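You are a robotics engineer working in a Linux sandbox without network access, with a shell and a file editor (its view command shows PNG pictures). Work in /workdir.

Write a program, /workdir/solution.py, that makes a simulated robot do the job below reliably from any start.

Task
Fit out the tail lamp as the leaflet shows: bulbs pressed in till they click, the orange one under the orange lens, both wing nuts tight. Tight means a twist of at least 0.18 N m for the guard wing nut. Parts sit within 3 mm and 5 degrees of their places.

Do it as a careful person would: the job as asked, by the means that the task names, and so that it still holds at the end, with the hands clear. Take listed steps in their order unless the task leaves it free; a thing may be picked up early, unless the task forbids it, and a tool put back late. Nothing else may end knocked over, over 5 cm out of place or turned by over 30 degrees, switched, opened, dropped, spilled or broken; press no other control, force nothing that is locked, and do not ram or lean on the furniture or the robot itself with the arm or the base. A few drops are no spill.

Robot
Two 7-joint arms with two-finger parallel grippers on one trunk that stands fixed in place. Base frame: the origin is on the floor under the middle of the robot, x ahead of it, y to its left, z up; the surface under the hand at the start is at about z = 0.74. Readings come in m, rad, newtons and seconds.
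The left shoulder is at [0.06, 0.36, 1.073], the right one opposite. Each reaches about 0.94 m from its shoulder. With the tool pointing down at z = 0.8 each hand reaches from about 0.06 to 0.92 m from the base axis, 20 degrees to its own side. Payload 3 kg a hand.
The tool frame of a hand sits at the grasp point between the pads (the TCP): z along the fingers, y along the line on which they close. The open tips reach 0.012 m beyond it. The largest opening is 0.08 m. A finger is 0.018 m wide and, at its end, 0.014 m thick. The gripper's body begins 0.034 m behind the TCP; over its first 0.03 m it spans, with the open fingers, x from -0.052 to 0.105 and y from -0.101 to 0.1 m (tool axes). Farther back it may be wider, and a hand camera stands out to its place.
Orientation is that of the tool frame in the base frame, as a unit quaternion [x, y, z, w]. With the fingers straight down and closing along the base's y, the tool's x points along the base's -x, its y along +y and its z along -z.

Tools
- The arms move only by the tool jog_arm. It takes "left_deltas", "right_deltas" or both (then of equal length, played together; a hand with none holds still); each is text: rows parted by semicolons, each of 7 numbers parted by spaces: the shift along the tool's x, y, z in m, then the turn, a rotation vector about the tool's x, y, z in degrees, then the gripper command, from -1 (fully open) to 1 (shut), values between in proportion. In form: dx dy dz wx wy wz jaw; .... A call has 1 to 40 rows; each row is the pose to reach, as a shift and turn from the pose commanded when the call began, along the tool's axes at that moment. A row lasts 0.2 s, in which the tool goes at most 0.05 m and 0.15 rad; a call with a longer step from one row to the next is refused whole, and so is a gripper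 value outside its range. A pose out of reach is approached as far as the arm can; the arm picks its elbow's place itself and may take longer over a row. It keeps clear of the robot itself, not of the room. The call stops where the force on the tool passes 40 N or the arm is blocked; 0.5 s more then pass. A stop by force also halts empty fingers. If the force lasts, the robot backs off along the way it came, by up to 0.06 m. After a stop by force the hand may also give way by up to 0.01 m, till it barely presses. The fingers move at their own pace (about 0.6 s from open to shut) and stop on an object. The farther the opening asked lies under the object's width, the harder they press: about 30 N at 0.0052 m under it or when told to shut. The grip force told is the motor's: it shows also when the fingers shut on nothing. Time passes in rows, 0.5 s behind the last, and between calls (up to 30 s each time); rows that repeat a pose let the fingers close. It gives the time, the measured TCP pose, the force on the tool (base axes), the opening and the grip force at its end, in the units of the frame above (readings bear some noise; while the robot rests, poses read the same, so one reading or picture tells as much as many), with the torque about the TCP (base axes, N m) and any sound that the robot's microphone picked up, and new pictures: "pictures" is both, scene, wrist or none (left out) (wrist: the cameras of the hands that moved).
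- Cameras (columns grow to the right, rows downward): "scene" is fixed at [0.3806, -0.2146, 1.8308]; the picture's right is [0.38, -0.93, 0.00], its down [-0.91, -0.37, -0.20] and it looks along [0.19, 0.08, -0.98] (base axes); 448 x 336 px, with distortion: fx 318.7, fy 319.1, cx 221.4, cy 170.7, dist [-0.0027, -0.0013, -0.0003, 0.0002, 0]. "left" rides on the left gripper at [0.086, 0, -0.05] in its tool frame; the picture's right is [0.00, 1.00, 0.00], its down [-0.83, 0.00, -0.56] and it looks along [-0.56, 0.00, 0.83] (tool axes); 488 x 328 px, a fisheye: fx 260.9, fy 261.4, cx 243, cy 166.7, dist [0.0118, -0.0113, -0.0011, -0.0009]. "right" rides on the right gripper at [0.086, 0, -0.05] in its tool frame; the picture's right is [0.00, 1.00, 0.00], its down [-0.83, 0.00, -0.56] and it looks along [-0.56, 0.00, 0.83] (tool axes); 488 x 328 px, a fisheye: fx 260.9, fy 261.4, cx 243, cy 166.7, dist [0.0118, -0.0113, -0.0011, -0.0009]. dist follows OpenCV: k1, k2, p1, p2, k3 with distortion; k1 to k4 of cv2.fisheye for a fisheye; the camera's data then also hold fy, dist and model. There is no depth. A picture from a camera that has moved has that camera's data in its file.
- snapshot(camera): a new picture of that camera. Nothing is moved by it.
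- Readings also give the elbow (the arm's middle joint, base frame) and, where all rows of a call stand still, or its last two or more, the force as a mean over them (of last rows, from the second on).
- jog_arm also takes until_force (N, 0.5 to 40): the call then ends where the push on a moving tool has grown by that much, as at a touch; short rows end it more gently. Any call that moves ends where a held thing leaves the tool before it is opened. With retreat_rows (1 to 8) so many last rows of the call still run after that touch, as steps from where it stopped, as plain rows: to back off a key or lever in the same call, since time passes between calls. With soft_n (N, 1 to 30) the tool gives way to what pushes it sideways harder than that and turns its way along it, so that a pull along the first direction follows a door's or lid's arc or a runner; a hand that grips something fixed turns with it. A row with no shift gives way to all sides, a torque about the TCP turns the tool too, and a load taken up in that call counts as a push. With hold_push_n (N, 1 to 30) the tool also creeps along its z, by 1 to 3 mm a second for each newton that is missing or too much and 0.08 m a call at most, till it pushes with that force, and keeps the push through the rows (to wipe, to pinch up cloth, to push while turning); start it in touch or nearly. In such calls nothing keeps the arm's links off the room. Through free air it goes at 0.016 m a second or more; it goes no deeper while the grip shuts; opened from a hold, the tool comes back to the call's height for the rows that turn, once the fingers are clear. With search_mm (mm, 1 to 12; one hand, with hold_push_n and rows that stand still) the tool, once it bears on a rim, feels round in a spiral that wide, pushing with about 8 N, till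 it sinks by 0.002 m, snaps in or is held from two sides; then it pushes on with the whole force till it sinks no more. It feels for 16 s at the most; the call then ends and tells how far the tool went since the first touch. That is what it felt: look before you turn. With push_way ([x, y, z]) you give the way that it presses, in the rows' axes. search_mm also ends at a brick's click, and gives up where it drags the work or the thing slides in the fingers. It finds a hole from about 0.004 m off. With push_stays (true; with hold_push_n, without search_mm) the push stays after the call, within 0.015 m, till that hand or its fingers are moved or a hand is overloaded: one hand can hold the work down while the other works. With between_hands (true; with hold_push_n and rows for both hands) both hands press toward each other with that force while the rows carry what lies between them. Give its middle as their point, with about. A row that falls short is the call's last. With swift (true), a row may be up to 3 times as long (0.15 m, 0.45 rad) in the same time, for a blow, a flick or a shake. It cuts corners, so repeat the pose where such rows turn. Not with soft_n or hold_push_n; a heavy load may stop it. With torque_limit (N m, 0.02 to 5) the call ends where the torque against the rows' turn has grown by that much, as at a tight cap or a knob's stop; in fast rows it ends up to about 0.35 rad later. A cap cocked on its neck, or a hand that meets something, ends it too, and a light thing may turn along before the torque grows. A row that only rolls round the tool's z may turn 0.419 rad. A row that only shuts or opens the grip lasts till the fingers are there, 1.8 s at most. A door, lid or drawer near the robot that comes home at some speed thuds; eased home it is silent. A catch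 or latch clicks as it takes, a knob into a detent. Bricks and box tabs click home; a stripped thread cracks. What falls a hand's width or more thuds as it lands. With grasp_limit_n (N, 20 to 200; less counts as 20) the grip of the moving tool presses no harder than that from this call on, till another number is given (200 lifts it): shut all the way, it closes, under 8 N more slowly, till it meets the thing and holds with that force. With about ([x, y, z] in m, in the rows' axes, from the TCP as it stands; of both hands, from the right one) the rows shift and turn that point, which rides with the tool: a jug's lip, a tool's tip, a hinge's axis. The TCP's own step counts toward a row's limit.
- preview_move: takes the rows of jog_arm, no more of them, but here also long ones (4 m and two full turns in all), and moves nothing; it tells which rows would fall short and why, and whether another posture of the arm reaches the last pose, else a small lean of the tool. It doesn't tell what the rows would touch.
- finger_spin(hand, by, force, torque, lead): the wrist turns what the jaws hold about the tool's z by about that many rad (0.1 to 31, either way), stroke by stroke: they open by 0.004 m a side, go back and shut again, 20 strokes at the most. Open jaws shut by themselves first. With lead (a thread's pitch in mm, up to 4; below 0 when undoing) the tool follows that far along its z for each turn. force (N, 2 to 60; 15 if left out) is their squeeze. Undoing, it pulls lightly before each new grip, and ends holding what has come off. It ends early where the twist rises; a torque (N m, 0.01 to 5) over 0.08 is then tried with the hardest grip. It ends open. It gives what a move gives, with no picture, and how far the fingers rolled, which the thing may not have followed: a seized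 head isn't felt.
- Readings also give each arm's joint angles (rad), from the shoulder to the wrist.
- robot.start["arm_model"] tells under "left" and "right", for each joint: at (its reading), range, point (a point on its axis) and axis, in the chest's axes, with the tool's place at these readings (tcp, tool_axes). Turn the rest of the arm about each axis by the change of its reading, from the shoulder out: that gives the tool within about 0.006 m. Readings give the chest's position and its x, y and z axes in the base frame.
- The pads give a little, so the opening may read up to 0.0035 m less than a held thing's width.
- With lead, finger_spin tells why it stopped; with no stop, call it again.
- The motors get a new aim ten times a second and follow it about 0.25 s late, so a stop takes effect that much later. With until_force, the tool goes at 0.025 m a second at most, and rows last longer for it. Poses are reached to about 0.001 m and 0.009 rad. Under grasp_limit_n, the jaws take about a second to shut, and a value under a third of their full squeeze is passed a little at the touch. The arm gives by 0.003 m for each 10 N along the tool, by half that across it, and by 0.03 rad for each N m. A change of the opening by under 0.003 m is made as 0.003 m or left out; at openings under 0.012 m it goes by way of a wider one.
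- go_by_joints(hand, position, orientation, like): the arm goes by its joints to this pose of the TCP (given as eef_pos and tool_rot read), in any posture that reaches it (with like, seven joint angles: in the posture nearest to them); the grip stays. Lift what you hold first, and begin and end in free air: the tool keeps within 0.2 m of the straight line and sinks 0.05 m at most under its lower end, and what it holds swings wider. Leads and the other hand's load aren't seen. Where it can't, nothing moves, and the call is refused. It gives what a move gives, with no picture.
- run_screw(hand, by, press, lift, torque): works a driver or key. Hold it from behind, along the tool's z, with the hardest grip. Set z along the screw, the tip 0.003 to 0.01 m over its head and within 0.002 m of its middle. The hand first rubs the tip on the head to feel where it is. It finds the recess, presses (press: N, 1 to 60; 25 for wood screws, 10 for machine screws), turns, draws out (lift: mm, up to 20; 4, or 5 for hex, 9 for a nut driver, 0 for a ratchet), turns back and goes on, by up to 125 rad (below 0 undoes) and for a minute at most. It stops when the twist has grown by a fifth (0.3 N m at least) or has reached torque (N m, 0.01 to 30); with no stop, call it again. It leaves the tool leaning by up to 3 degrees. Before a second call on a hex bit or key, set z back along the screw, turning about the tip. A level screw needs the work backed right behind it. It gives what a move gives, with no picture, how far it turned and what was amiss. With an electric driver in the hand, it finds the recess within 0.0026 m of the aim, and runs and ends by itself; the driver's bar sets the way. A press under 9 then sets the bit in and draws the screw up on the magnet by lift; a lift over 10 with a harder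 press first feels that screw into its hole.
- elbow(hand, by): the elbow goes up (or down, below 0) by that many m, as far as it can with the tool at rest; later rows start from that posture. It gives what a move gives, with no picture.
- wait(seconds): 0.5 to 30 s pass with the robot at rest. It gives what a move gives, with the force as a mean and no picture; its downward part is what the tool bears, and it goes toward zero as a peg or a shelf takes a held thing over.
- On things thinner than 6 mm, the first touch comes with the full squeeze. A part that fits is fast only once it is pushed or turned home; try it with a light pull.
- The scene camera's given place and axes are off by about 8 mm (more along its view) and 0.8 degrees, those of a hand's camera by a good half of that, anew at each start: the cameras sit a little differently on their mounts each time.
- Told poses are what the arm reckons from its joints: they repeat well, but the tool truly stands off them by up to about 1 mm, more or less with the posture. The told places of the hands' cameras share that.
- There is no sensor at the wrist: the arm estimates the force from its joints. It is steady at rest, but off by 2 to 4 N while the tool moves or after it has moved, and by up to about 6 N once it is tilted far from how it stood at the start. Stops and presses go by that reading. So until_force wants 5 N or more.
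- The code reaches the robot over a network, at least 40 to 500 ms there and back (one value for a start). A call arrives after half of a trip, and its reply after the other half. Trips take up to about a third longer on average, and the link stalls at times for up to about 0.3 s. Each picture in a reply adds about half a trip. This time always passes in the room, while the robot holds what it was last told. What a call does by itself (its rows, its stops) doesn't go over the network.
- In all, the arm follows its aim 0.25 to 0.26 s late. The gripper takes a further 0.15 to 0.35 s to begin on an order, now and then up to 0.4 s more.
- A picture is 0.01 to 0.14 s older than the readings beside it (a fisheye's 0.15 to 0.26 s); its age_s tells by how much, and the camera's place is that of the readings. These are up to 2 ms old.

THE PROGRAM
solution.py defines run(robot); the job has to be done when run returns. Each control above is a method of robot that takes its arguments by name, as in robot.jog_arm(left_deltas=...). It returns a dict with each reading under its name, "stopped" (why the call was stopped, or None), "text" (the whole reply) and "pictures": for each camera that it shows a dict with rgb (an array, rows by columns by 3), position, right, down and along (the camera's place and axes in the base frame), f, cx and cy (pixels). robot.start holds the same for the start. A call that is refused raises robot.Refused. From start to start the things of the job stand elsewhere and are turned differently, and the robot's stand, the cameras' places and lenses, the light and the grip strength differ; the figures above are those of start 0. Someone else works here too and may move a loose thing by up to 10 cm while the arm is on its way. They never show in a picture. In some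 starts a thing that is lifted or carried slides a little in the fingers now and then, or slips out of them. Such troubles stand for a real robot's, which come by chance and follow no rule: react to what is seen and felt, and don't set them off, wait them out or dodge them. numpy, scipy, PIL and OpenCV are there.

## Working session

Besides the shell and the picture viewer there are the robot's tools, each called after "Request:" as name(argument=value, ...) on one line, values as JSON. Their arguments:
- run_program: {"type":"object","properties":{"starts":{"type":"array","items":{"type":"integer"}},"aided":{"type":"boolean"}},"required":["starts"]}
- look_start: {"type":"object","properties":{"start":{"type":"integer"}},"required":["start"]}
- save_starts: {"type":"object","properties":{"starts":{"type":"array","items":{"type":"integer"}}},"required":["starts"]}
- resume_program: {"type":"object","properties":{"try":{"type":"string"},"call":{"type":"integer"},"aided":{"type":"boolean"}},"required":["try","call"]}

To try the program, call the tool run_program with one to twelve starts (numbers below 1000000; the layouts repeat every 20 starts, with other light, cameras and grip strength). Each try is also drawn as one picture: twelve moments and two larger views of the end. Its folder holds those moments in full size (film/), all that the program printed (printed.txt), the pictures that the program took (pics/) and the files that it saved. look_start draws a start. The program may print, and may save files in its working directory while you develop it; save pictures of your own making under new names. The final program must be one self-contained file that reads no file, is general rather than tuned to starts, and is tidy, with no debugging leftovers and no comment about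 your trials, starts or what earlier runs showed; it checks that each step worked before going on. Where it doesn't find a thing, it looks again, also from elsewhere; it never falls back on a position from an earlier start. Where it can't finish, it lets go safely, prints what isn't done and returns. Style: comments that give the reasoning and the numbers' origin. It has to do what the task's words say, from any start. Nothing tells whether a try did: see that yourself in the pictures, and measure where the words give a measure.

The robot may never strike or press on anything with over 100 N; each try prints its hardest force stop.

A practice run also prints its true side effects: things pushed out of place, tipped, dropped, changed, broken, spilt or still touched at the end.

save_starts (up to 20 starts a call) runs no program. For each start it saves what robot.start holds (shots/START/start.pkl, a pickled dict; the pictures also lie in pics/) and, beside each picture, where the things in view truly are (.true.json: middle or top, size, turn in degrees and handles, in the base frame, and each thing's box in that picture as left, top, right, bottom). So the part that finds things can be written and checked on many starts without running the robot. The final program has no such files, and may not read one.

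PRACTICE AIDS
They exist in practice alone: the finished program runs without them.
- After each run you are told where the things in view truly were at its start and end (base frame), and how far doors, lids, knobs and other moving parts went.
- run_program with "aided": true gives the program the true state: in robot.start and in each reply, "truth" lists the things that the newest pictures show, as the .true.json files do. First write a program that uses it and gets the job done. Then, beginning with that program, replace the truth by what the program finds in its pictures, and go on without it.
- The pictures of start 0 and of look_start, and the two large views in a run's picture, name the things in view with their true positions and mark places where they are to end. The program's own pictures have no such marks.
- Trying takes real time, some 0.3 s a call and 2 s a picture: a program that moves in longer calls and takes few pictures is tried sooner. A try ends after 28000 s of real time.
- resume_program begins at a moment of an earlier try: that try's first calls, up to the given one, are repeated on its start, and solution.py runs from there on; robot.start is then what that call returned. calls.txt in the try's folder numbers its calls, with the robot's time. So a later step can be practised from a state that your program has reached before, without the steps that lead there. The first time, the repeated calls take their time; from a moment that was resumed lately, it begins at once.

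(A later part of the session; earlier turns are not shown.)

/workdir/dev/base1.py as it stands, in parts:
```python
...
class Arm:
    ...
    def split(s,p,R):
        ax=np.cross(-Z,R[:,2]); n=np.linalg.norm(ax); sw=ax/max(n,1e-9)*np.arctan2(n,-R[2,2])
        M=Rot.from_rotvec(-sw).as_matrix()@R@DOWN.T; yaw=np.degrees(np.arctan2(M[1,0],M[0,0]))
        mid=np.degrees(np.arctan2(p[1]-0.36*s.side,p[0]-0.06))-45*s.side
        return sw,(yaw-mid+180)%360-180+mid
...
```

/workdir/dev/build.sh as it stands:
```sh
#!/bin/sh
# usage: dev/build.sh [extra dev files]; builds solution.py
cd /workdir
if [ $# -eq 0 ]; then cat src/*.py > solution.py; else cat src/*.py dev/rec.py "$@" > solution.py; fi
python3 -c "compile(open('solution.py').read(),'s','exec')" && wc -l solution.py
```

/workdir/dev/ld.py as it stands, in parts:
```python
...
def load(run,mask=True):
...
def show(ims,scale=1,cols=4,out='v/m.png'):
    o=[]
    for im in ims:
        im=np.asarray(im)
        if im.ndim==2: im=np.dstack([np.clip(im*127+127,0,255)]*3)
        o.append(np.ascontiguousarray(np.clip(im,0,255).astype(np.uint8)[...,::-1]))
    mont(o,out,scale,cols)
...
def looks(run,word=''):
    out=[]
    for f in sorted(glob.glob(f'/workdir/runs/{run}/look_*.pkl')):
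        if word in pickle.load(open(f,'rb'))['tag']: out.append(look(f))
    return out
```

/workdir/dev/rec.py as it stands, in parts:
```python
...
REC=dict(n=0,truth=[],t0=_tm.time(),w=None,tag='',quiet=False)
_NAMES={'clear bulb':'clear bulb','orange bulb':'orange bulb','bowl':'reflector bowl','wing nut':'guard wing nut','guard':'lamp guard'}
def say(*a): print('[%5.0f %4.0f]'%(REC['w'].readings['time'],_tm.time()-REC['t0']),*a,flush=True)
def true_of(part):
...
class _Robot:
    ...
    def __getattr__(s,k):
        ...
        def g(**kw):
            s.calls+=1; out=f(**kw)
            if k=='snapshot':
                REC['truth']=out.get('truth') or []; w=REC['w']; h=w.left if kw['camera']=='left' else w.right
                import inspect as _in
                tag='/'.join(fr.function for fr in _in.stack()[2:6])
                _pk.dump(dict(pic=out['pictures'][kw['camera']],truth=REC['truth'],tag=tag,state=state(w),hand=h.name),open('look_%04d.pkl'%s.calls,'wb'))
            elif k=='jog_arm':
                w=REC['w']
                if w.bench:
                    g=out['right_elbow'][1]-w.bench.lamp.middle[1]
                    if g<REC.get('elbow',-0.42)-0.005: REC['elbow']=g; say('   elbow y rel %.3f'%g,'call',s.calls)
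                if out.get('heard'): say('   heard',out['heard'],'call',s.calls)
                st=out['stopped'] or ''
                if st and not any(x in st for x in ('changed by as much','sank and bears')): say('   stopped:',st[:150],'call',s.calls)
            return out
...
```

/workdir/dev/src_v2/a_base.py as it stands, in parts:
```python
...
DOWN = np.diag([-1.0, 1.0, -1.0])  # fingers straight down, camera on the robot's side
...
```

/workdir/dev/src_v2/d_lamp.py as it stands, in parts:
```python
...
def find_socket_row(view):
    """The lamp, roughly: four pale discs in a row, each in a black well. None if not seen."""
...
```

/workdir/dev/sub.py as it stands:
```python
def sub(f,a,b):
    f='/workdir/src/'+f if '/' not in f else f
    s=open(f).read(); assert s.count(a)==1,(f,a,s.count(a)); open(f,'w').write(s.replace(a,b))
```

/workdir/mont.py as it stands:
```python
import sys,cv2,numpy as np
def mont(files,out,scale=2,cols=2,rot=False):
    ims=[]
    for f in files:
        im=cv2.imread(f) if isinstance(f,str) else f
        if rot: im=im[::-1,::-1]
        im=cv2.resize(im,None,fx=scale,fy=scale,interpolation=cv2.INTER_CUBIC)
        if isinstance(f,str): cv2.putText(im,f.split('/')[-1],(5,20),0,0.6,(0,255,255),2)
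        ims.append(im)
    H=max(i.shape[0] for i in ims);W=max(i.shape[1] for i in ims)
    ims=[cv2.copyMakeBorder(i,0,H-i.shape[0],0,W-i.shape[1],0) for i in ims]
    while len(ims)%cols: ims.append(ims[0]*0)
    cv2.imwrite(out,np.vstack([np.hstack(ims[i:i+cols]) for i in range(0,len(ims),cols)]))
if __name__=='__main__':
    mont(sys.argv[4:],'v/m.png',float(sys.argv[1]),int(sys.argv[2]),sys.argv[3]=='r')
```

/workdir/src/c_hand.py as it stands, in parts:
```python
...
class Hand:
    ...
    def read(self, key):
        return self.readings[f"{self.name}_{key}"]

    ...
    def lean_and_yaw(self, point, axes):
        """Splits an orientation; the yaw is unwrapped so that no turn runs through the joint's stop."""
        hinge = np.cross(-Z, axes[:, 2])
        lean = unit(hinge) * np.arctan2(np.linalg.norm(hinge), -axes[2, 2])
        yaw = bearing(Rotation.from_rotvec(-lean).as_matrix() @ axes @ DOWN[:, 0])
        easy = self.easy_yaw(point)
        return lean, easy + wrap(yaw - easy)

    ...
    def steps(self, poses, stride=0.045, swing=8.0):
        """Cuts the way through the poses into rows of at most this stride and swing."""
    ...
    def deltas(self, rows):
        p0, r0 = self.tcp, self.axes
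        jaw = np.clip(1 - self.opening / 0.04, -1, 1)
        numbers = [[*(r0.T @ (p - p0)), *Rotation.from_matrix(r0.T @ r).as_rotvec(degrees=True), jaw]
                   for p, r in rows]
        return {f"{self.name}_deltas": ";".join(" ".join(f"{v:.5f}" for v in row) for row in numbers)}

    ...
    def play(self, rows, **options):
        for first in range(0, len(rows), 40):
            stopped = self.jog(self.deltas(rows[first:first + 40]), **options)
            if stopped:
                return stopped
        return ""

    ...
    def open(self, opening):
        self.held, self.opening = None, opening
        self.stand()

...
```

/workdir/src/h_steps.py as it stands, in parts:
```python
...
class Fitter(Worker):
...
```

Request:
run_program(starts=[1,2,4,7,10,17], aided=true)

```text
start 1: the program crashed; ended at 150 s after 86 calls; force stops 0; side effects: none; picture: runs/020_start1/film.png
truly, at the start (base frame, m): lamp guard middle [0.82, -0.08, 0.771], turned -90.0 degrees; reflector bowl middle [0.525, -0.333, 0.758], turned -89.0 degrees; orange lens middle [0.715, -0.13, 0.767], turned -90.0 degrees; reflector bowl middle [0.642, -0.485, 0.762], turned 27.0 degrees; red lens middle [0.734, 0.056, 0.767], turned 180.0 degrees; reflector bowl middle [0.667, -0.349, 0.763], turned -4.0 degrees; red lens middle [0.715, -0.23, 0.767], turned -90.0 degrees; reflector bowl middle [0.81, -0.333, 0.763], turned 92.0 degrees; white lens middle [0.715, -0.03, 0.767], turned -90.0 degrees; orange bulb middle [0.64, 0.259, 0.762], turned -99.0 degrees; clear bulb middle [0.497, 0.256, 0.75], turned -5.0 degrees; clear bulb middle [0.491, 0.144, 0.75], turned 15.0 degrees; clear bulb middle [0.561, 0.211, 0.762], turned 102.0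 degrees; guard wing nut middle [0.701, 0.201, 0.759], turned 14.0 degrees; guard wing nut middle [0.812, 0.195, 0.759], turned -90.0 degrees; tail lamp housing middle [0.599, -0.074, 0.782], turned -90.0 degrees
truly, at the end (base frame, m): lamp guard middle [0.82, -0.08, 0.771], turned -90.0 degrees; reflector bowl middle [0.525, -0.333, 0.758], turned -89.0 degrees; orange lens middle [0.715, -0.13, 0.767], turned -90.0 degrees; reflector bowl middle [0.642, -0.485, 0.762], turned 27.0 degrees; red lens middle [0.734, 0.056, 0.767], turned 180.0 degrees; reflector bowl middle [0.667, -0.349, 0.763], turned -4.0 degrees; red lens middle [0.715, -0.23, 0.767], turned -90.0 degrees; reflector bowl middle [0.81, -0.333, 0.763], turned 92.0 degrees; white lens middle [0.715, -0.03, 0.767], turned -90.0 degrees; orange bulb middle [0.64, 0.259, 0.762], turned -99.0 degrees; clear bulb middle [0.419, -0.003, 0.75], turned 134.0 degrees; clear bulb middle [0.491, 0.144, 0.75], turned 15.0 degrees; clear bulb middle [0.561, 0.211, 0.762], turned 102.0 degrees; guard wing nut middle [0.701, 0.201, 0.759], turned 14.0 degrees; guard wing nut middle [0.812, 0.195, 0.759], turned -90.0 degrees; tail lamp housing middle [0.599, -0.074, 0.782], turned -90.0 degrees
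olution.py", line 1485, in attempt
    return step(*arguments)
  File "solution.py", line 1592, in one
    w.fetch(BULBS,[w.left]); w.hand_over(); w.measure_blade()
    ~~~~~~~^^^^^^^^^^^^^^^^
  File "solution.py", line 1147, in fetch
    inspected.update({p: hand for p in self.inspect(hand, part)})
                                       ~~~~~~~~~~~~^^^^^^^^^^^^
  File "solution.py", line 1563, in g
    out=f(s,*a,**k)
  File "solution.py", line 1088, in inspect
    self.bench.update(self.close_views(hand, part), part.centre, 0.05)
                      ~~~~~~~~~~~~~~~~^^^^^^^^^^^^
  File "solution.py", line 1081, in close_views
    self.travel(hand, good[0])
    ~~~~~~~~~~~^^^^^^^^^^^^^^^
  File "solution.py", line 1011, in travel
    self.park(self.other(hand))
    ~~~~~~~~~^^^^^^^^^^^^^^^^^^
  File "solution.py", line 1006, in park
    self.travel(hand, (rest, DOWN), alone=False)
    ~~~~~~~~~~~^^^^^^^^^^^^^^^^^^^^^^^^^^^^^^^^^
  File "solution.py", line 1024, in travel
    hand.move(*way_there, pose)
    ~~~~~~~~~^^^^^^^^^^^^^^^^^^
  File "solution.py", line 590, in move
    raise Trouble(f"the {self.name} hand did not get where it was sent ({stopped or 'out of reach'})")
<run_path>.Trouble: the right hand did not get where it was sent (out of reach)

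During handling of the above exception, another exception occurred:

Traceback (most recent call last):
  File "solution.py", line 1595, in run
    for n in range(2): w.attempt(one)
                       ~~~~~~~~~^^^^^
  File "solution.py", line 1563, in g
    out=f(s,*a,**k)
  File "solution.py", line 1488, in attempt
    self.recover()
    ~~~~~~~~~~~~^^
  File "solution.py", line 1563, in g
    out=f(s,*a,**k)
  File "solution.py", line 1478, in recover
    self.let_go(hand)
    ~~~~~~~~~~~^^^^^^
  File "solution.py", line 1188, in let_go
    hand.shift(-0.04 * hand.axes[:, 2])
    ~~~~~~~~~~^^^^^^^^^^^^^^^^^^^^^^^^^
  File "solution.py", line 593, in shift
    self.move((self.tcp + by, self.axes), stride=stride)
    ~~~~~~~~~^^^^^^^^^^^^^^^^^^^^^^^^^^^^^^^^^^^^^^^^^^^
  File "solution.py", line 590, in move
    raise Trouble(f"the {self.name} hand did not get where it was sent ({stopped or 'out of reach'})")
<run_path>.Trouble: the right hand did not get where it was sent (out of reach)

start 2: the program crashed; ended at 230 s after 143 calls; force stops 0; side effects: lamp bulb3 is still touched; picture: runs/020_start2/film.png
truly, at the start (base frame, m): lamp guard middle [0.77, 0.02, 0.771], turned -90.0 degrees; reflector bowl middle [0.478, -0.295, 0.758], turned -82.0 degrees; orange lens middle [0.665, -0.03, 0.767], turned -90.0 degrees; reflector bowl middle [0.558, -0.388, 0.761], turned 36.0 degrees; red lens middle [0.672, 0.198, 0.767], turned -6.0 degrees; reflector bowl middle [0.666, -0.258, 0.763], turned 179.0 degrees; red lens middle [0.677, -0.132, 0.767], turned -90.0 degrees; reflector bowl middle [0.715, -0.37, 0.763], turned 41.0 degrees; white lens middle [0.665, 0.07, 0.767], turned -90.0 degrees; orange bulb middle [0.461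, 0.359, 0.75], turned 98.0 degrees; clear bulb middle [0.583, 0.369, 0.762], turned -66.0 degrees; clear bulb middle [0.474, 0.167, 0.75], turned 151.0 degrees; clear bulb middle [0.441, 0.295, 0.75], turned -98.0 degrees; guard wing nut middle [0.654, 0.41, 0.759], turned -30.0 degrees; guard wing nut middle [0.715, 0.374, 0.759], turned 171.0 degrees; tail lamp housing middle [0.549, 0.026, 0.782], turned -90.0 degrees
truly, at the end (base frame, m): lamp guard middle [0.77, 0.02, 0.771], turned -90.0 degrees; reflector bowl middle [0.478, -0.295, 0.758], turned -82.0 degrees; orange lens middle [0.665, -0.03, 0.767], turned -90.0 degrees; reflector bowl middle [0.558, -0.388, 0.761], turned 36.0 degrees; red lens middle [0.672, 0.198, 0.767], turned -6.0 degrees; reflector bowl middle [0.666, -0.258, 0.763], turned 179.0 degrees; red lens middle [0.677, -0.132, 0.767], turned -90.0 degrees; reflector bowl middle [0.715, -0.37, 0.763], turned 41.0 degrees; white lens middle [0.665, 0.07, 0.767], turned -90.0 degrees; orange bulb middle [0.461, 0.359, 0.75], turned 98.0 degrees; clear bulb middle [0.435, -0.004, 0.75], turned -149.0 degrees; clear bulb middle [0.474, 0.167, 0.75], turned 151.0 degrees; clear bulb middle [0.386, -0.016, 0.888], turned -169.0 degrees; guard wing nut middle [0.652, 0.411, 0.759], turned -30.0 degrees; guard wing nut middle [0.713, 0.374, 0.759], turned 172.0 degrees; tail lamp housing middle [0.549, 0.026, 0.782], turned -90.0 degrees
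7570 F [1.3, 0.3, 0.0]
[  182  184]     shut right 0.019 28.9 z 0.9705 F [-0.8, 0.7, -2.4]
[  201  208]     blade 52 [(56, 0.39, [-8.0, 5.0]), (48, 0.5, [7.8, -7.0])]  err [ 0.6 -0.8 -0.9] true tilt 44 yaw 5.0
[  210  218]    truth clear bulb at [ 0.4432 -0.0007  0.8326] tilt 0 m0.00 | err [ 1.2 -1.7 -0.4] true tilt 0 yaw 7.0 [0.443  0.0003 0.8491]
Trouble: the right hand did not get where it was sent (out of reach).
[  222  239] RECOVER call 125
Traceback (most recent call last):
  File "solution.py", line 1485, in attempt
    return step(*arguments)
  File "solution.py", line 1594, in one
    w.lay_down(R,R,45); p=w.bench.loose.pop(); w.bench.fitted.append(Part(p.kind,at_height(p.centre,0.75),turn(Y,90))); w.look(R); say('   lies',cmp(p))
    ~~~~~~~~~~^^^^^^^^
  File "solution.py", line 1220, in lay_down
    self.lower(hand, placing.pose, beyond=0.0)
    ~~~~~~~~~~^^^^^^^^^^^^^^^^^^^^^^^^^^^^^^^^
  File "solution.py", line 1563, in g
    out=f(s,*a,**k)
  File "solution.py", line 1181, in lower
    self.travel(hand, (tcp + start * Z, axes))
    ~~~~~~~~~~~^^^^^^^^^^^^^^^^^^^^^^^^^^^^^^^
  File "solution.py", line 1024, in travel
    hand.move(*way_there, pose)
    ~~~~~~~~~^^^^^^^^^^^^^^^^^^
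  File "solution.py", line 590, in move
    raise Trouble(f"the {self.name} hand did not get where it was sent ({stopped or 'out of reach'})")
<run_path>.Trouble: the right hand did not get where it was sent (out of reach)

During handling of the above exception, another exception occurred:

Traceback (most recent call last):
  File "solution.py", line 1595, in run
    for n in range(2): w.attempt(one)
                       ~~~~~~~~~^^^^^
  File "solution.py", line 1563, in g
    out=f(s,*a,**k)
  File "solution.py", line 1488, in attempt
    self.recover()
    ~~~~~~~~~~~~^^
  File "solution.py", line 1563, in g
    out=f(s,*a,**k)
  File "solution.py", line 1476, in recover
    self.lay_down(hand, hand, 45 if hand.held.kind in BULBS and abs(hand.held.axes[2, 2]) > 0.7 else 0)
    ~~~~~~~~~~~~~^^^^^^^^^^^^^^^^^^^^^^^^^^^^^^^^^^^^^^^^^^^^^^^^^^^^^^^^^^^^^^^^^^^^^^^^^^^^^^^^^^^^^^
  File "solution.py", line 1223, in lay_down
    raise Trouble(f"there is no free spot for the {held.kind.name}")
<run_path>.Trouble: there is no free spot for the clear bulb

start 4: the program crashed; ended at 143 s after 84 calls; force stops 0; side effects: none; picture: runs/020_start4/film.png
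truly, at the start (base frame, m): lamp guard middle [0.77, -0.08, 0.771], turned -90.0 degrees; reflector bowl middle [0.462, -0.345, 0.751], turned -36.0 degrees; orange lens middle [0.646, -0.127, 0.767], turned 90.0 degrees; reflector bowl middle [0.584, -0.335, 0.763], turned 155.0 degrees; red lens middle [0.664, 0.099, 0.767], turned 71.0 degrees; reflector bowl middle [0.754, -0.379, 0.763], turned -44.0 degrees; red lens middle [0.665, -0.23, 0.767], turned -90.0 degrees; reflector bowl middle [0.637, -0.466, 0.763], turned 18.0 degrees; white lens middle [0.665, -0.03, 0.767], turned -90.0 degrees; orange bulb middle [0.597, 0.283, 0.762], turned -140.0 degrees; clear bulb middle [0.45, 0.072, 0.75], turned -49.0 degrees; clear bulb middle [0.459, -0.092, 0.75], turned -130.0 degrees; clear bulb middle [0.445, 0.032, 0.75], turned -82.0 degrees; guard wing nut middle [0.727, 0.31, 0.759], turned 103.0 degrees; guard wing nut middle [0.758, 0.18, 0.759], turned 174.0 degrees; tail lamp housing middle [0.549, -0.074, 0.782], turned -90.0 degrees
truly, at the end (base frame, m): lamp guard middle [0.77, -0.08, 0.771], turned -90.0 degrees; reflector bowl middle [0.462, -0.345, 0.751], turned -36.0 degrees; orange lens middle [0.646, -0.127, 0.767], turned 90.0 degrees; reflector bowl middle [0.584, -0.335, 0.763], turned 155.0 degrees; red lens middle [0.664, 0.099, 0.767], turned 71.0 degrees; reflector bowl middle [0.754, -0.379, 0.763], turned -44.0 degrees; red lens middle [0.665, -0.23, 0.767], turned -90.0 degrees; reflector bowl middle [0.637, -0.466, 0.763], turned 18.0 degrees; white lens middle [0.665, -0.03, 0.767], turned -90.0 degrees; orange bulb middle [0.37, -0.045, 0.75], turned 135.0 degrees; clear bulb middle [0.45, 0.072, 0.75], turned -49.0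 degrees; clear bulb middle [0.459, -0.092, 0.75], turned -130.0 degrees; clear bulb middle [0.445, 0.032, 0.75], turned -82.0 degrees; guard wing nut middle [0.727, 0.31, 0.759], turned 103.0 degrees; guard wing nut middle [0.758, 0.18, 0.759], turned 174.0 degrees; tail lamp housing middle [0.549, -0.074, 0.782], turned -90.0 degrees
^^^^^^^^^^^
  File "solution.py", line 1563, in g
    out=f(s,*a,**k)
  File "solution.py", line 1088, in inspect
    self.bench.update(self.close_views(hand, part), part.centre, 0.05)
                      ~~~~~~~~~~~~~~~~^^^^^^^^^^^^
  File "solution.py", line 1081, in close_views
    self.travel(hand, good[0])
    ~~~~~~~~~~~^^^^^^^^^^^^^^^
  File "solution.py", line 1011, in travel
    self.park(self.other(hand))
    ~~~~~~~~~^^^^^^^^^^^^^^^^^^
  File "solution.py", line 1006, in park
    self.travel(hand, (rest, DOWN), alone=False)
    ~~~~~~~~~~~^^^^^^^^^^^^^^^^^^^^^^^^^^^^^^^^^
  File "solution.py", line 1024, in travel
    hand.move(*way_there, pose)
    ~~~~~~~~~^^^^^^^^^^^^^^^^^^
  File "solution.py", line 590, in move
    raise Trouble(f"the {self.name} hand did not get where it was sent ({stopped or 'out of reach'})")
<run_path>.Trouble: the right hand did not get where it was sent (out of reach)

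During handling of the above exception, another exception occurred:

Traceback (most recent call last):
  File "solution.py", line 1595, in run
    for n in range(2): w.attempt(one)
                       ~~~~~~~~~^^^^^
  File "solution.py", line 1563, in g
    out=f(s,*a,**k)
  File "solution.py", line 1488, in attempt
    self.recover()
    ~~~~~~~~~~~~^^
  File "solution.py", line 1563, in g
    out=f(s,*a,**k)
  File "solution.py", line 1480, in recover
    self.survey()
    ~~~~~~~~~~~^^
  File "solution.py", line 1563, in g
    out=f(s,*a,**k)
  File "solution.py", line 1063, in survey
    views.append(self.look_at(hand, self.bench.lamp.at(x + farther, y * spread, BOARD_Z), 0.28, 0, pitch))
                 ~~~~~~~~~~~~^^^^^^^^^^^^^^^^^^^^^^^^^^^^^^^^^^^^^^^^^^^^^^^^^^^^^^^^^^^^^^^^^^^^^^^^^^^^
  File "solution.py", line 1033, in look_at
    self.travel(hand, sighting(point, distance, turn(Z, yaw) @ turn(Y, pitch) @ DOWN))
    ~~~~~~~~~~~^^^^^^^^^^^^^^^^^^^^^^^^^^^^^^^^^^^^^^^^^^^^^^^^^^^^^^^^^^^^^^^^^^^^^^^
  File "solution.py", line 1024, in travel
    hand.move(*way_there, pose)
    ~~~~~~~~~^^^^^^^^^^^^^^^^^^
  File "solution.py", line 590, in move
    raise Trouble(f"the {self.name} hand did not get where it was sent ({stopped or 'out of reach'})")
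<run_path>.Trouble: the right hand did not get where it was sent (out of reach)

start 7: the program crashed; ended at 49 s after 41 calls; force stops 0; side effects: none; picture: runs/020_start7/film.png
truly, at the start (base frame, m): lamp guard middle [0.82, 0.02, 0.771], turned -90.0 degrees; reflector bowl middle [0.505, -0.362, 0.751], turned -14.0 degrees; orange lens middle [0.715, -0.03, 0.767], turned -90.0 degrees; reflector bowl middle [0.594, -0.344, 0.763], turned -134.0 degrees; red lens middle [0.714, 0.183, 0.767], turned -27.0 degrees; reflector bowl middle [0.822, -0.22, 0.763], turned 65.0 degrees; red lens middle [0.715, -0.13, 0.767], turned -90.0 degrees; reflector bowl middle [0.775, -0.339, 0.763], turned -116.0 degrees; white lens middle [0.715, 0.07, 0.767], turned -90.0 degrees; orange bulb middle [0.548, 0.326, 0.762], turned 162.0 degrees; clear bulb middle [0.449, 0.347, 0.75], turned -161.0 degrees; clear bulb middle [0.515, 0.261, 0.75], turned -21.0 degrees; clear bulb middle [0.642, 0.387, 0.762], turned 115.0 degrees; guard wing nut middle [0.767, 0.365, 0.759], turned -3.0 degrees; guard wing nut middle [0.727, 0.315, 0.759], turned 11.0 degrees; tail lamp housing middle [0.599, 0.026, 0.782], turned -90.0 degrees
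truly, at the end (base frame, m): lamp guard middle [0.82, 0.02, 0.771], turned -90.0 degrees; reflector bowl middle [0.505, -0.362, 0.751], turned -14.0 degrees; orange lens middle [0.715, -0.03, 0.767], turned -90.0 degrees; reflector bowl middle [0.594, -0.344, 0.763], turned -134.0 degrees; red lens middle [0.714, 0.183, 0.767], turned -27.0 degrees; reflector bowl middle [0.822, -0.22, 0.763], turned 65.0 degrees; red lens middle [0.715, -0.13, 0.767], turned -90.0 degrees; reflector bowl middle [0.775, -0.339, 0.763], turned -116.0 degrees; white lens middle [0.715, 0.07, 0.767], turned -90.0 degrees; orange bulb middle [0.548, 0.326, 0.762], turned 162.0 degrees; clear bulb middle [0.449, 0.347, 0.75], turned -161.0 degrees; clear bulb middle [0.515, 0.261, 0.75], turned -21.0 degrees; clear bulb middle [0.642, 0.387, 0.762], turned 115.0 degrees; guard wing nut middle [0.767, 0.365, 0.759], turned -3.0 degrees; guard wing nut middle [0.727, 0.315, 0.759], turned 11.0 degrees; tail lamp housing middle [0.599, 0.026, 0.782], turned -90.0 degrees
[    0    0] == g  call 0
Trouble: the lamp was not found.
[   13   14] RECOVER call 11
Trouble: the lamp was not found.
[   25   25] RECOVER call 21
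Trouble: the lamp was not found.
[   36   38] RECOVER call 31
Trouble: the lamp was not found.
[   48   51] RECOVER call 41
Traceback (most recent call last):
  File "solution.py", line 1590, in run
    w=Fitter(robot); w.attempt(w.find_lamp); w.attempt(w.survey); R=w.right
                     ~~~~~~~~~^^^^^^^^^^^^^
  File "solution.py", line 1563, in g
    out=f(s,*a,**k)
  File "solution.py", line 1485, in attempt
    return step(*arguments)
  File "solution.py", line 1563, in g
    out=f(s,*a,**k)
  File "solution.py", line 1044, in find_lamp
    raise Trouble("the lamp was not found")
<run_path>.Trouble: the lamp was not found

start 10: the program crashed; ended at 163 s after 81 calls; force stops 0; side effects: none; picture: runs/020_start10/film.png
truly, at the start (base frame, m): lamp guard middle [0.82, -0.03, 0.771], turned -90.0 degrees; reflector bowl middle [0.493, -0.286, 0.751], turned 47.0 degrees; orange lens middle [0.715, -0.08, 0.767], turned -90.0 degrees; reflector bowl middle [0.595, -0.404, 0.763], turned 22.0 degrees; red lens middle [0.705, 0.134, 0.767], turned -6.0 degrees; reflector bowl middle [0.829, -0.275, 0.763], turned -19.0 degrees; red lens middle [0.711, -0.168, 0.767], turned 12.0 degrees; reflector bowl middle [0.748, -0.378, 0.763], turned -20.0 degrees; white lens middle [0.725, 0.034, 0.767], turned 163.0 degrees; orange bulb middle [0.653, 0.194, 0.762], turned -76.0 degrees; clear bulb middle [0.635, 0.318, 0.762], turned 161.0 degrees; clear bulb middle [0.535, 0.312, 0.757], turned 152.0 degrees; clear bulb middle [0.529, 0.226, 0.75], turned -76.0 degrees; guard wing nut middle [0.785, 0.208, 0.759], turned -50.0 degrees; guard wing nut middle [0.678, 0.348, 0.759], turned -116.0 degrees; tail lamp housing middle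 [0.599, -0.024, 0.782], turned -90.0 degrees
truly, at the end (base frame, m): lamp guard middle [0.82, -0.03, 0.771], turned -90.0 degrees; reflector bowl middle [0.493, -0.286, 0.751], turned 47.0 degrees; orange lens middle [0.715, -0.08, 0.767], turned -90.0 degrees; reflector bowl middle [0.595, -0.404, 0.763], turned 22.0 degrees; red lens middle [0.705, 0.134, 0.767], turned -6.0 degrees; reflector bowl middle [0.829, -0.275, 0.763], turned -19.0 degrees; red lens middle [0.711, -0.168, 0.767], turned 12.0 degrees; reflector bowl middle [0.748, -0.378, 0.763], turned -20.0 degrees; white lens middle [0.725, 0.034, 0.767], turned 163.0 degrees; orange bulb middle [0.653, 0.194, 0.762], turned -76.0 degrees; clear bulb middle [0.635, 0.318, 0.762], turned 161.0 degrees; clear bulb middle [0.407, 0.033, 0.75], turned 130.0 degrees; clear bulb middle [0.529, 0.226, 0.75], turned -76.0 degrees; guard wing nut middle [0.785, 0.208, 0.759], turned -50.0 degrees; guard wing nut middle [0.678, 0.348, 0.759], turned -116.0 degrees; tail lamp housing middle [0.599, -0.024, 0.782], turned -90.0 degrees
olution.py", line 1485, in attempt
    return step(*arguments)
  File "solution.py", line 1592, in one
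    w.fetch(BULBS,[w.left]); w.hand_over(); w.measure_blade()
    ~~~~~~~^^^^^^^^^^^^^^^^
  File "solution.py", line 1147, in fetch
    inspected.update({p: hand for p in self.inspect(hand, part)})
                                       ~~~~~~~~~~~~^^^^^^^^^^^^
  File "solution.py", line 1563, in g
    out=f(s,*a,**k)
  File "solution.py", line 1088, in inspect
    self.bench.update(self.close_views(hand, part), part.centre, 0.05)
                      ~~~~~~~~~~~~~~~~^^^^^^^^^^^^
  File "solution.py", line 1081, in close_views
    self.travel(hand, good[0])
    ~~~~~~~~~~~^^^^^^^^^^^^^^^
  File "solution.py", line 1011, in travel
    self.park(self.other(hand))
    ~~~~~~~~~^^^^^^^^^^^^^^^^^^
  File "solution.py", line 1006, in park
    self.travel(hand, (rest, DOWN), alone=False)
    ~~~~~~~~~~~^^^^^^^^^^^^^^^^^^^^^^^^^^^^^^^^^
  File "solution.py", line 1024, in travel
    hand.move(*way_there, pose)
    ~~~~~~~~~^^^^^^^^^^^^^^^^^^
  File "solution.py", line 590, in move
    raise Trouble(f"the {self.name} hand did not get where it was sent ({stopped or 'out of reach'})")
<run_path>.Trouble: the right hand did not get where it was sent (out of reach)

During handling of the above exception, another exception occurred:

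Traceback (most recent call last):
  File "solution.py", line 1595, in run
    for n in range(2): w.attempt(one)
                       ~~~~~~~~~^^^^^
  File "solution.py", line 1563, in g
    out=f(s,*a,**k)
  File "solution.py", line 1488, in attempt
    self.recover()
    ~~~~~~~~~~~~^^
  File "solution.py", line 1563, in g
    out=f(s,*a,**k)
  File "solution.py", line 1478, in recover
    self.let_go(hand)
    ~~~~~~~~~~~^^^^^^
  File "solution.py", line 1188, in let_go
    hand.shift(-0.04 * hand.axes[:, 2])
    ~~~~~~~~~~^^^^^^^^^^^^^^^^^^^^^^^^^
  File "solution.py", line 593, in shift
    self.move((self.tcp + by, self.axes), stride=stride)
    ~~~~~~~~~^^^^^^^^^^^^^^^^^^^^^^^^^^^^^^^^^^^^^^^^^^^
  File "solution.py", line 590, in move
    raise Trouble(f"the {self.name} hand did not get where it was sent ({stopped or 'out of reach'})")
<run_path>.Trouble: the right hand did not get where it was sent (out of reach)

start 17: the program crashed; ended at 151 s after 81 calls; force stops 0; side effects: none; picture: runs/020_start17/film.png
truly, at the start (base frame, m): lamp guard middle [0.87, -0.03, 0.771], turned -90.0 degrees; reflector bowl middle [0.561, -0.296, 0.751], turned 161.0 degrees; orange lens middle [0.765, -0.08, 0.767], turned -90.0 degrees; reflector bowl middle [0.699, -0.435, 0.762], turned -9.0 degrees; red lens middle [0.765, 0.12, 0.767], turned -90.0 degrees; reflector bowl middle [0.848, -0.333, 0.763], turned -71.0 degrees; red lens middle [0.765, -0.18, 0.767], turned -90.0 degrees; reflector bowl middle [0.734, -0.335, 0.763], turned -44.0 degrees; white lens middle [0.765, 0.02, 0.767], turned -90.0 degrees; orange bulb middle [0.63, 0.309, 0.762], turned -92.0 degrees; clear bulb middle [0.666, 0.272, 0.762], turned -45.0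 degrees; clear bulb middle [0.536, 0.233, 0.75], turned -16.0 degrees; clear bulb middle [0.667, 0.316, 0.762], turned 163.0 degrees; guard wing nut middle [0.753, 0.273, 0.759], turned 16.0 degrees; guard wing nut middle [0.718, 0.37, 0.758], turned 158.0 degrees; tail lamp housing middle [0.649, -0.024, 0.782], turned -90.0 degrees
truly, at the end (base frame, m): lamp guard middle [0.87, -0.03, 0.771], turned -90.0 degrees; reflector bowl middle [0.561, -0.296, 0.751], turned 161.0 degrees; orange lens middle [0.765, -0.08, 0.767], turned -90.0 degrees; reflector bowl middle [0.699, -0.435, 0.762], turned -9.0 degrees; red lens middle [0.765, 0.12, 0.767], turned -90.0 degrees; reflector bowl middle [0.848, -0.333, 0.763], turned -71.0 degrees; red lens middle [0.765, -0.18, 0.767], turned -90.0 degrees; reflector bowl middle [0.734, -0.335, 0.763], turned -44.0 degrees; white lens middle [0.765, 0.02, 0.767], turned -90.0 degrees; orange bulb middle [0.63, 0.309, 0.762], turned -92.0 degrees; clear bulb middle [0.666, 0.272, 0.762], turned -45.0 degrees; clear bulb middle [0.469, 0.012, 0.75], turned -56.0 degrees; clear bulb middle [0.667, 0.316, 0.762], turned 163.0 degrees; guard wing nut middle [0.753, 0.273, 0.759], turned 16.0 degrees; guard wing nut middle [0.718, 0.37, 0.758], turned 158.0 degrees; tail lamp housing middle [0.649, -0.024, 0.782], turned -90.0 degrees
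File "solution.py", line 1147, in fetch
    inspected.update({p: hand for p in self.inspect(hand, part)})
                                       ~~~~~~~~~~~~^^^^^^^^^^^^
  File "solution.py", line 1563, in g
    out=f(s,*a,**k)
  File "solution.py", line 1088, in inspect
    self.bench.update(self.close_views(hand, part), part.centre, 0.05)
                      ~~~~~~~~~~~~~~~~^^^^^^^^^^^^
  File "solution.py", line 1081, in close_views
    self.travel(hand, good[0])
    ~~~~~~~~~~~^^^^^^^^^^^^^^^
  File "solution.py", line 1011, in travel
    self.park(self.other(hand))
    ~~~~~~~~~^^^^^^^^^^^^^^^^^^
  File "solution.py", line 1006, in park
    self.travel(hand, (rest, DOWN), alone=False)
    ~~~~~~~~~~~^^^^^^^^^^^^^^^^^^^^^^^^^^^^^^^^^
  File "solution.py", line 1024, in travel
    hand.move(*way_there, pose)
    ~~~~~~~~~^^^^^^^^^^^^^^^^^^
  File "solution.py", line 590, in move
    raise Trouble(f"the {self.name} hand did not get where it was sent ({stopped or 'out of reach'})")
<run_path>.Trouble: the right hand did not get where it was sent (stopped in row 7 (right hand): the arm was blocked (forearm on something outside); the commanded pose is now the measured one)

During handling of the above exception, another exception occurred:

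Traceback (most recent call last):
  File "solution.py", line 1595, in run
    for n in range(2): w.attempt(one)
                       ~~~~~~~~~^^^^^
  File "solution.py", line 1563, in g
    out=f(s,*a,**k)
  File "solution.py", line 1488, in attempt
    self.recover()
    ~~~~~~~~~~~~^^
  File "solution.py", line 1563, in g
    out=f(s,*a,**k)
  File "solution.py", line 1478, in recover
    self.let_go(hand)
    ~~~~~~~~~~~^^^^^^
  File "solution.py", line 1188, in let_go
    hand.shift(-0.04 * hand.axes[:, 2])
    ~~~~~~~~~~^^^^^^^^^^^^^^^^^^^^^^^^^
  File "solution.py", line 593, in shift
    self.move((self.tcp + by, self.axes), stride=stride)
    ~~~~~~~~~^^^^^^^^^^^^^^^^^^^^^^^^^^^^^^^^^^^^^^^^^^^
  File "solution.py", line 590, in move
    raise Trouble(f"the {self.name} hand did not get where it was sent ({stopped or 'out of reach'})")
<run_path>.Trouble: the right hand did not get where it was sent (stopped in row 3 (right hand): the arm was blocked; the commanded pose is now the measured one)
```

```bash
cd /workdir && for s in 1 17; do grep -v '^ \|^$\|^Traceback\|^During' runs/020_start$s/printed.txt | cut -c1-190; done; tail -22 runs/020_start17/calls.txt | cut -c1-160
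```

```text
[    0    0] == g  call 0
[   43   38] lamp [ 0.6035 -0.0802  0.7736] -0.11 bias [0.2188 1.2864 0.    ]
[   43   38] == g  call 23
[   62   61] survey missing [] call 38
[   62   61] == one  call 38
[   74   71]   inspect left ['clear bulb at [0.4974 0.2559 0.75  ] tilt 90 m0.91 | err [ 0.4 -0.1 -0. ] true tilt 90 yaw -5.0']
[   74   71]   pick left clear bulb call 44 tcp [0.4914 0.2564 0.756 ] lean 0 open 28 w 19 cost 0.0 feel 0
[   84   79]     shut left 0.0192 27.2 z 0.7561 F [0.6, 0.3, 1.6]
[  103  102]     shut right 0.0187 27.7 z 0.9713 F [-2.6, -2.5, 0.1]
[  118  121]     blade 12 [(2, 0.3, [6.3, -5.2]), (10, 0.36, [-5.2, 6.0])]  err [-1.  -0.4  0.5] true tilt 45 yaw -1.0
[  126  129]    truth clear bulb at [0.4929 0.0005 0.8337] tilt 0 m0.00 | err [-2.1  0.5  0.7] true tilt 0 yaw -1.0 [0.4934 0.0002 0.8502]
[  140  144]     lowered right over 1.5 xy err [-0.  -0.1] at [ 0.4148 -0.008   0.773 ]
[  142  147]    lies clear bulb at [0.4236 0.     0.7632] tilt 45 m0.00 | err [ 4.6  3.  13.2] true tilt 90 yaw 134.0
[  142  147] == one  call 83
Trouble: the right hand did not get where it was sent (out of reach).
[  148  151] RECOVER call 84
<run_path>.Trouble: the right hand did not get where it was sent (out of reach)
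<run_path>.Trouble: the right hand did not get where it was sent (out of reach)
[    0    0] == g  call 0
[   41   36] lamp [ 0.6535 -0.0301  0.7736] 0.01 bias [-0.8619  0.4604  0.    ]
[   41   36] == g  call 23
[   61   60] survey missing [] call 38
[   61   60] == one  call 38
[   74   69]   inspect left ['clear bulb at [0.5364 0.2332 0.75  ] tilt 90 m0.90 | err [ 0.4  0.2 -0. ] true tilt 90 yaw -16.0']
[   74   70]   pick left clear bulb call 44 tcp [0.5347 0.2275 0.756 ] lean 0 open 28 w 19 cost 0.0 feel 0
[   83   78]     shut left 0.0191 24.2 z 0.7556 F [-0.5, 0.2, 1.4]
[  105  107]     shut right 0.0187 40.0 z 0.9714 F [0.3, -0.2, 3.5]
[  121  128]     blade 24 [(168, 0.32, [6.5, -6.0]), (24, 0.33, [-4.7, 5.8])]  err [-0.3 -0.2  0.3] true tilt 44 yaw 74.0
[  130  138]    truth clear bulb at [0.5418 0.0001 0.8337] tilt 0 m0.00 | err [-0.2 -0.9  2.7] true tilt 0 yaw 79.0 [0.5427 0.0002 0.8502]
[  142  152]     lowered right over -0.1 xy err [-0.3  0.1] at [0.4644 0.0015 0.7726]
[  144  155]    lies clear bulb at [0.4732 0.0098 0.7614] tilt 45 m0.00 | err [ 4.2 -2.2 11.4] true tilt 90 yaw -56.0
[  144  155] == one  call 78
[  144  159]    elbow y rel -0.519 call 79
[  144  159]    stopped: stopped in row 7 (right hand): the arm was blocked (forearm on something outside); the commanded pose is now the measured one call 79
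Trouble: the right hand did not get where it was sent (stopped in row 7 (right hand): the arm was blocked (forearm on something outside); the commanded pose is now the measured one).
[  149  159] RECOVER call 79
[  150  160]    elbow y rel -0.527 call 81
[  150  160]    stopped: stopped in row 3 (right hand): the arm was blocked; the commanded pose is now the measured one call 81
<run_path>.Trouble: the right hand did not get where it was sent (stopped in row 7 (right hand): the arm was blocked (forearm on something outside); the commanded pose is now the measured on
<run_path>.Trouble: the right hand did not get where it was sent (stopped in row 3 (right hand): the arm was blocked; the commanded pose is now the measured one)
60 107.5 s jog_arm
61 108.6 s jog_arm
62 111.8 s jog_arm
63 113.7 s jog_arm
64 114.5 s jog_arm
65 114.6 s snapshot
66 118.2 s jog_arm
67 119.0 s jog_arm
68 119.2 s snapshot
69 121.4 s jog_arm
70 127.3 s jog_arm
71 129.5 s jog_arm
72 129.6 s snapshot
73 130.0 s preview_move
74 139.9 s jog_arm
75 141.9 s jog_arm
76 143.0 s jog_arm
77 144.2 s jog_arm
78 144.4 s snapshot
79 149.0 s jog_arm
80 150.1 s jog_arm
81 151.3 s jog_arm
```

View /workdir/runs/020_start17/film.png

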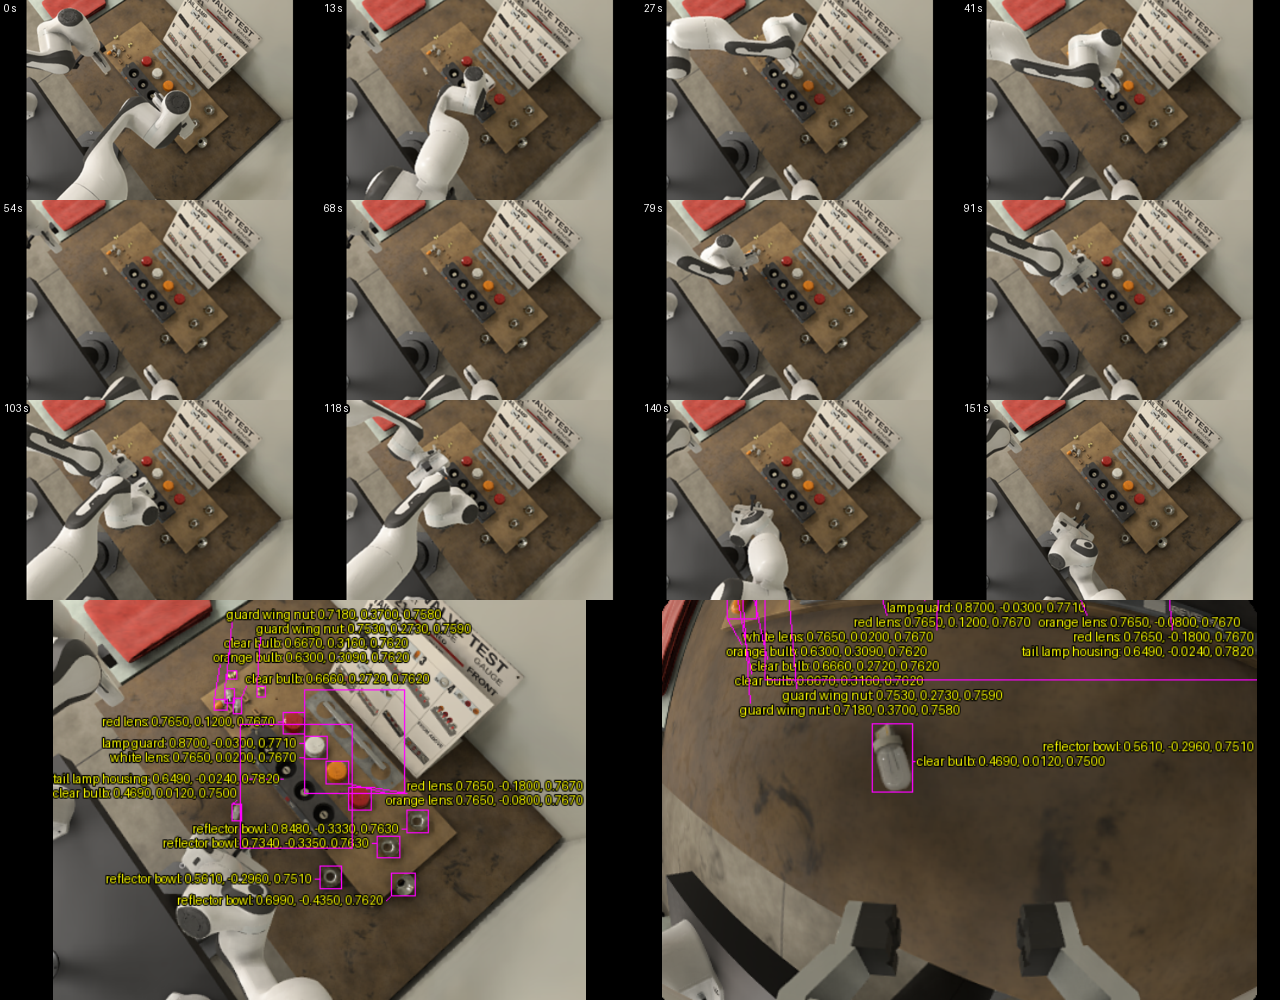

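```bash
cd /workdir && python3 - <<'EOF'
import pickle,numpy as np
np.set_printoptions(precision=3,suppress=True,linewidth=200)
st=pickle.load(open('shots/0/start.pkl','rb')); m=st['arm_model']
print(m.keys(), type(m['right']))
for k,v in m['right'].items(): print(k,v)
EOF
python3 - <<'EOF'
exec(open('/workdir/dev/sub.py').read())
f='/workdir/dev/rec.py'
sub(f,"def say(*a): print('[%5.0f %4.0f]'%(REC['w'].readings['time'],_tm.time()-REC['t0']),*a,flush=True)",
"""_print=print; _LOG=open('log.txt','w'); _JL=open('joints.txt','w')
def say(*a): _print('[%5.0f %4.0f]'%(REC['w'].readings['time'],_tm.time()-REC['t0']),*a,flush=True,file=_LOG)
def print(*a): say(*a); _print(*[str(x)[:130] for x in a],flush=True)""")
sub(f,"""                w=REC['w']
                if w.bench:""","""                w=REC['w']
                for h in ('left','right'):
                    if h+'_deltas' in kw: _print(s.calls,'%.0f'%out['time'],h[0],len(kw[h+'_deltas'].split(';')),np.array(out[h+'_eef_pos']).round(3),'j',np.degrees(out[h+'_joint angles']).round(),'el',np.array(out[h+'_elbow']).round(2),[l[:200] for l in out['text'].split('\\n') if l.split(':')[0] not in out and 'joints allow' not in l and l.strip()],file=_JL,flush=True)
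                if w.bench:""")
open(f,'a').write('''
def guarded(f):
    def g(robot):
        try: f(robot)
        except Exception as e:
            import traceback; say(traceback.format_exc()); _print('CRASH',repr(e)[:150],[fr.name for fr in traceback.extract_tb(e.__traceback__) if fr.name!='g'])
    return g
''')
EOF
cat > dev/e3.py <<'EOF'
@guarded
def run(robot):
    w=Fitter(robot); R=w.right; say(robot.start['text'])
    goal=(np.array([0.42,-0.49,1.0]),DOWN)
    rows=R.steps([goal]); say(robot.preview_move(**R.deltas(rows))['text'])
    for i in range(0,len(rows),3):
        R.play(rows[i:i+3]); say(i,R.tcp-rows[min(i+2,len(rows)-1)][0],R.lean_and_yaw(R.tcp,R.axes))
EOF
dev/build.sh dev/e3.py
cat > t11.py <<'EOF'
exec(open('dev/ld.py').read())
es=looks('020_start7')[:6]
for e in es: print(find_socket_row(e['view']))
show([e['pic']['rgb'] for e in es],1,3)
EOF
python3 t11.py
```

```text
dict_keys(['left', 'right']) <class 'dict'>
at [0.13614, -0.2447, 0.12392, 2.42356, 0.03665, 0.96028, 0.23562]
range [[-2.86234, 2.86234], [-1.72788, 1.72788], [-2.86234, 2.86234], [0.10472, 3.03687], [-2.86234, 2.86234], [-0.57596, 3.12414], [-3.64774, 2.07694]]
point [[0.06, -0.36, 0.0], [0.06, -0.36, 0.0], [-0.0159, -0.3704, 0.3066], [0.0614, -0.3495, 0.3264], [0.4128, -0.2621, 0.1742], [0.4128, -0.2621, 0.1742], [0.4985, -0.2416, 0.0673]]
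axis [[0.0, 0.0, 1.0], [-0.1357, 0.9907, 0.0], [-0.2401, -0.0329, 0.9702], [-0.2535, 0.9669, -0.0299], [0.7973, 0.1913, -0.5725], [-0.2332, 0.9724, 0.0001], [0.0009, 0.0003, -1.0]]
slides [False, False, False, False, False, False, False]
tcp [0.4986, -0.2415, -0.0327]
tool_axes [[-1.0, 0.0002, -0.0009], [0.0002, 1.0, 0.0003], [0.0009, 0.0003, -1.0]]
1606 solution.py
None
None
None
None
None
None
```

Request:
resume_program(try="runs/020_start1", call=83)

```text
start 1: the program ran to its end; ended at 153 s after 11 calls; force stops 0; side effects: none; picture: runs/021_start1/film.png
truly, at the start (base frame, m): lamp guard middle [0.82, -0.08, 0.771], turned -90.0 degrees; reflector bowl middle [0.525, -0.333, 0.758], turned -89.0 degrees; orange lens middle [0.715, -0.13, 0.767], turned -90.0 degrees; reflector bowl middle [0.642, -0.485, 0.762], turned 27.0 degrees; red lens middle [0.734, 0.056, 0.767], turned 180.0 degrees; reflector bowl middle [0.667, -0.349, 0.763], turned -4.0 degrees; red lens middle [0.715, -0.23, 0.767], turned -90.0 degrees; reflector bowl middle [0.81, -0.333, 0.763], turned 92.0 degrees; white lens middle [0.715, -0.03, 0.767], turned -90.0 degrees; orange bulb middle [0.64, 0.259, 0.762], turned -99.0 degrees; clear bulb middle [0.497, 0.256, 0.75], turned -5.0 degrees; clear bulb middle [0.491, 0.144, 0.75], turned 15.0 degrees; clear bulb middle [0.561, 0.211, 0.762], turned 102.0 degrees; guard wing nut middle [0.701, 0.201, 0.759], turned 14.0 degrees; guard wing nut middle [0.812, 0.195, 0.759], turned -90.0 degrees; tail lamp housing middle [0.599, -0.074, 0.782], turned -90.0 degrees
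truly, at the end (base frame, m): lamp guard middle [0.82, -0.08, 0.771], turned -90.0 degrees; reflector bowl middle [0.525, -0.333, 0.758], turned -89.0 degrees; orange lens middle [0.715, -0.13, 0.767], turned -90.0 degrees; reflector bowl middle [0.642, -0.485, 0.762], turned 27.0 degrees; red lens middle [0.734, 0.056, 0.767], turned 180.0 degrees; reflector bowl middle [0.667, -0.349, 0.763], turned -4.0 degrees; red lens middle [0.715, -0.23, 0.767], turned -90.0 degrees; reflector bowl middle [0.81, -0.333, 0.763], turned 92.0 degrees; white lens middle [0.715, -0.03, 0.767], turned -90.0 degrees; orange bulb middle [0.64, 0.259, 0.762], turned -99.0 degrees; clear bulb middle [0.419, -0.003, 0.75], turned 134.0 degrees; clear bulb middle [0.491, 0.144, 0.75], turned 15.0 degrees; clear bulb middle [0.561, 0.211, 0.762], turned 102.0 degrees; guard wing nut middle [0.701, 0.201, 0.759], turned 14.0 degrees; guard wing nut middle [0.812, 0.195, 0.759], turned -90.0 degrees; tail lamp housing middle [0.599, -0.074, 0.782], turned -90.0 degrees
CRASH Trouble('a move was refused: row 1 steps farther than a row can; nothing moved') ['run', 'play', 'jog']
```

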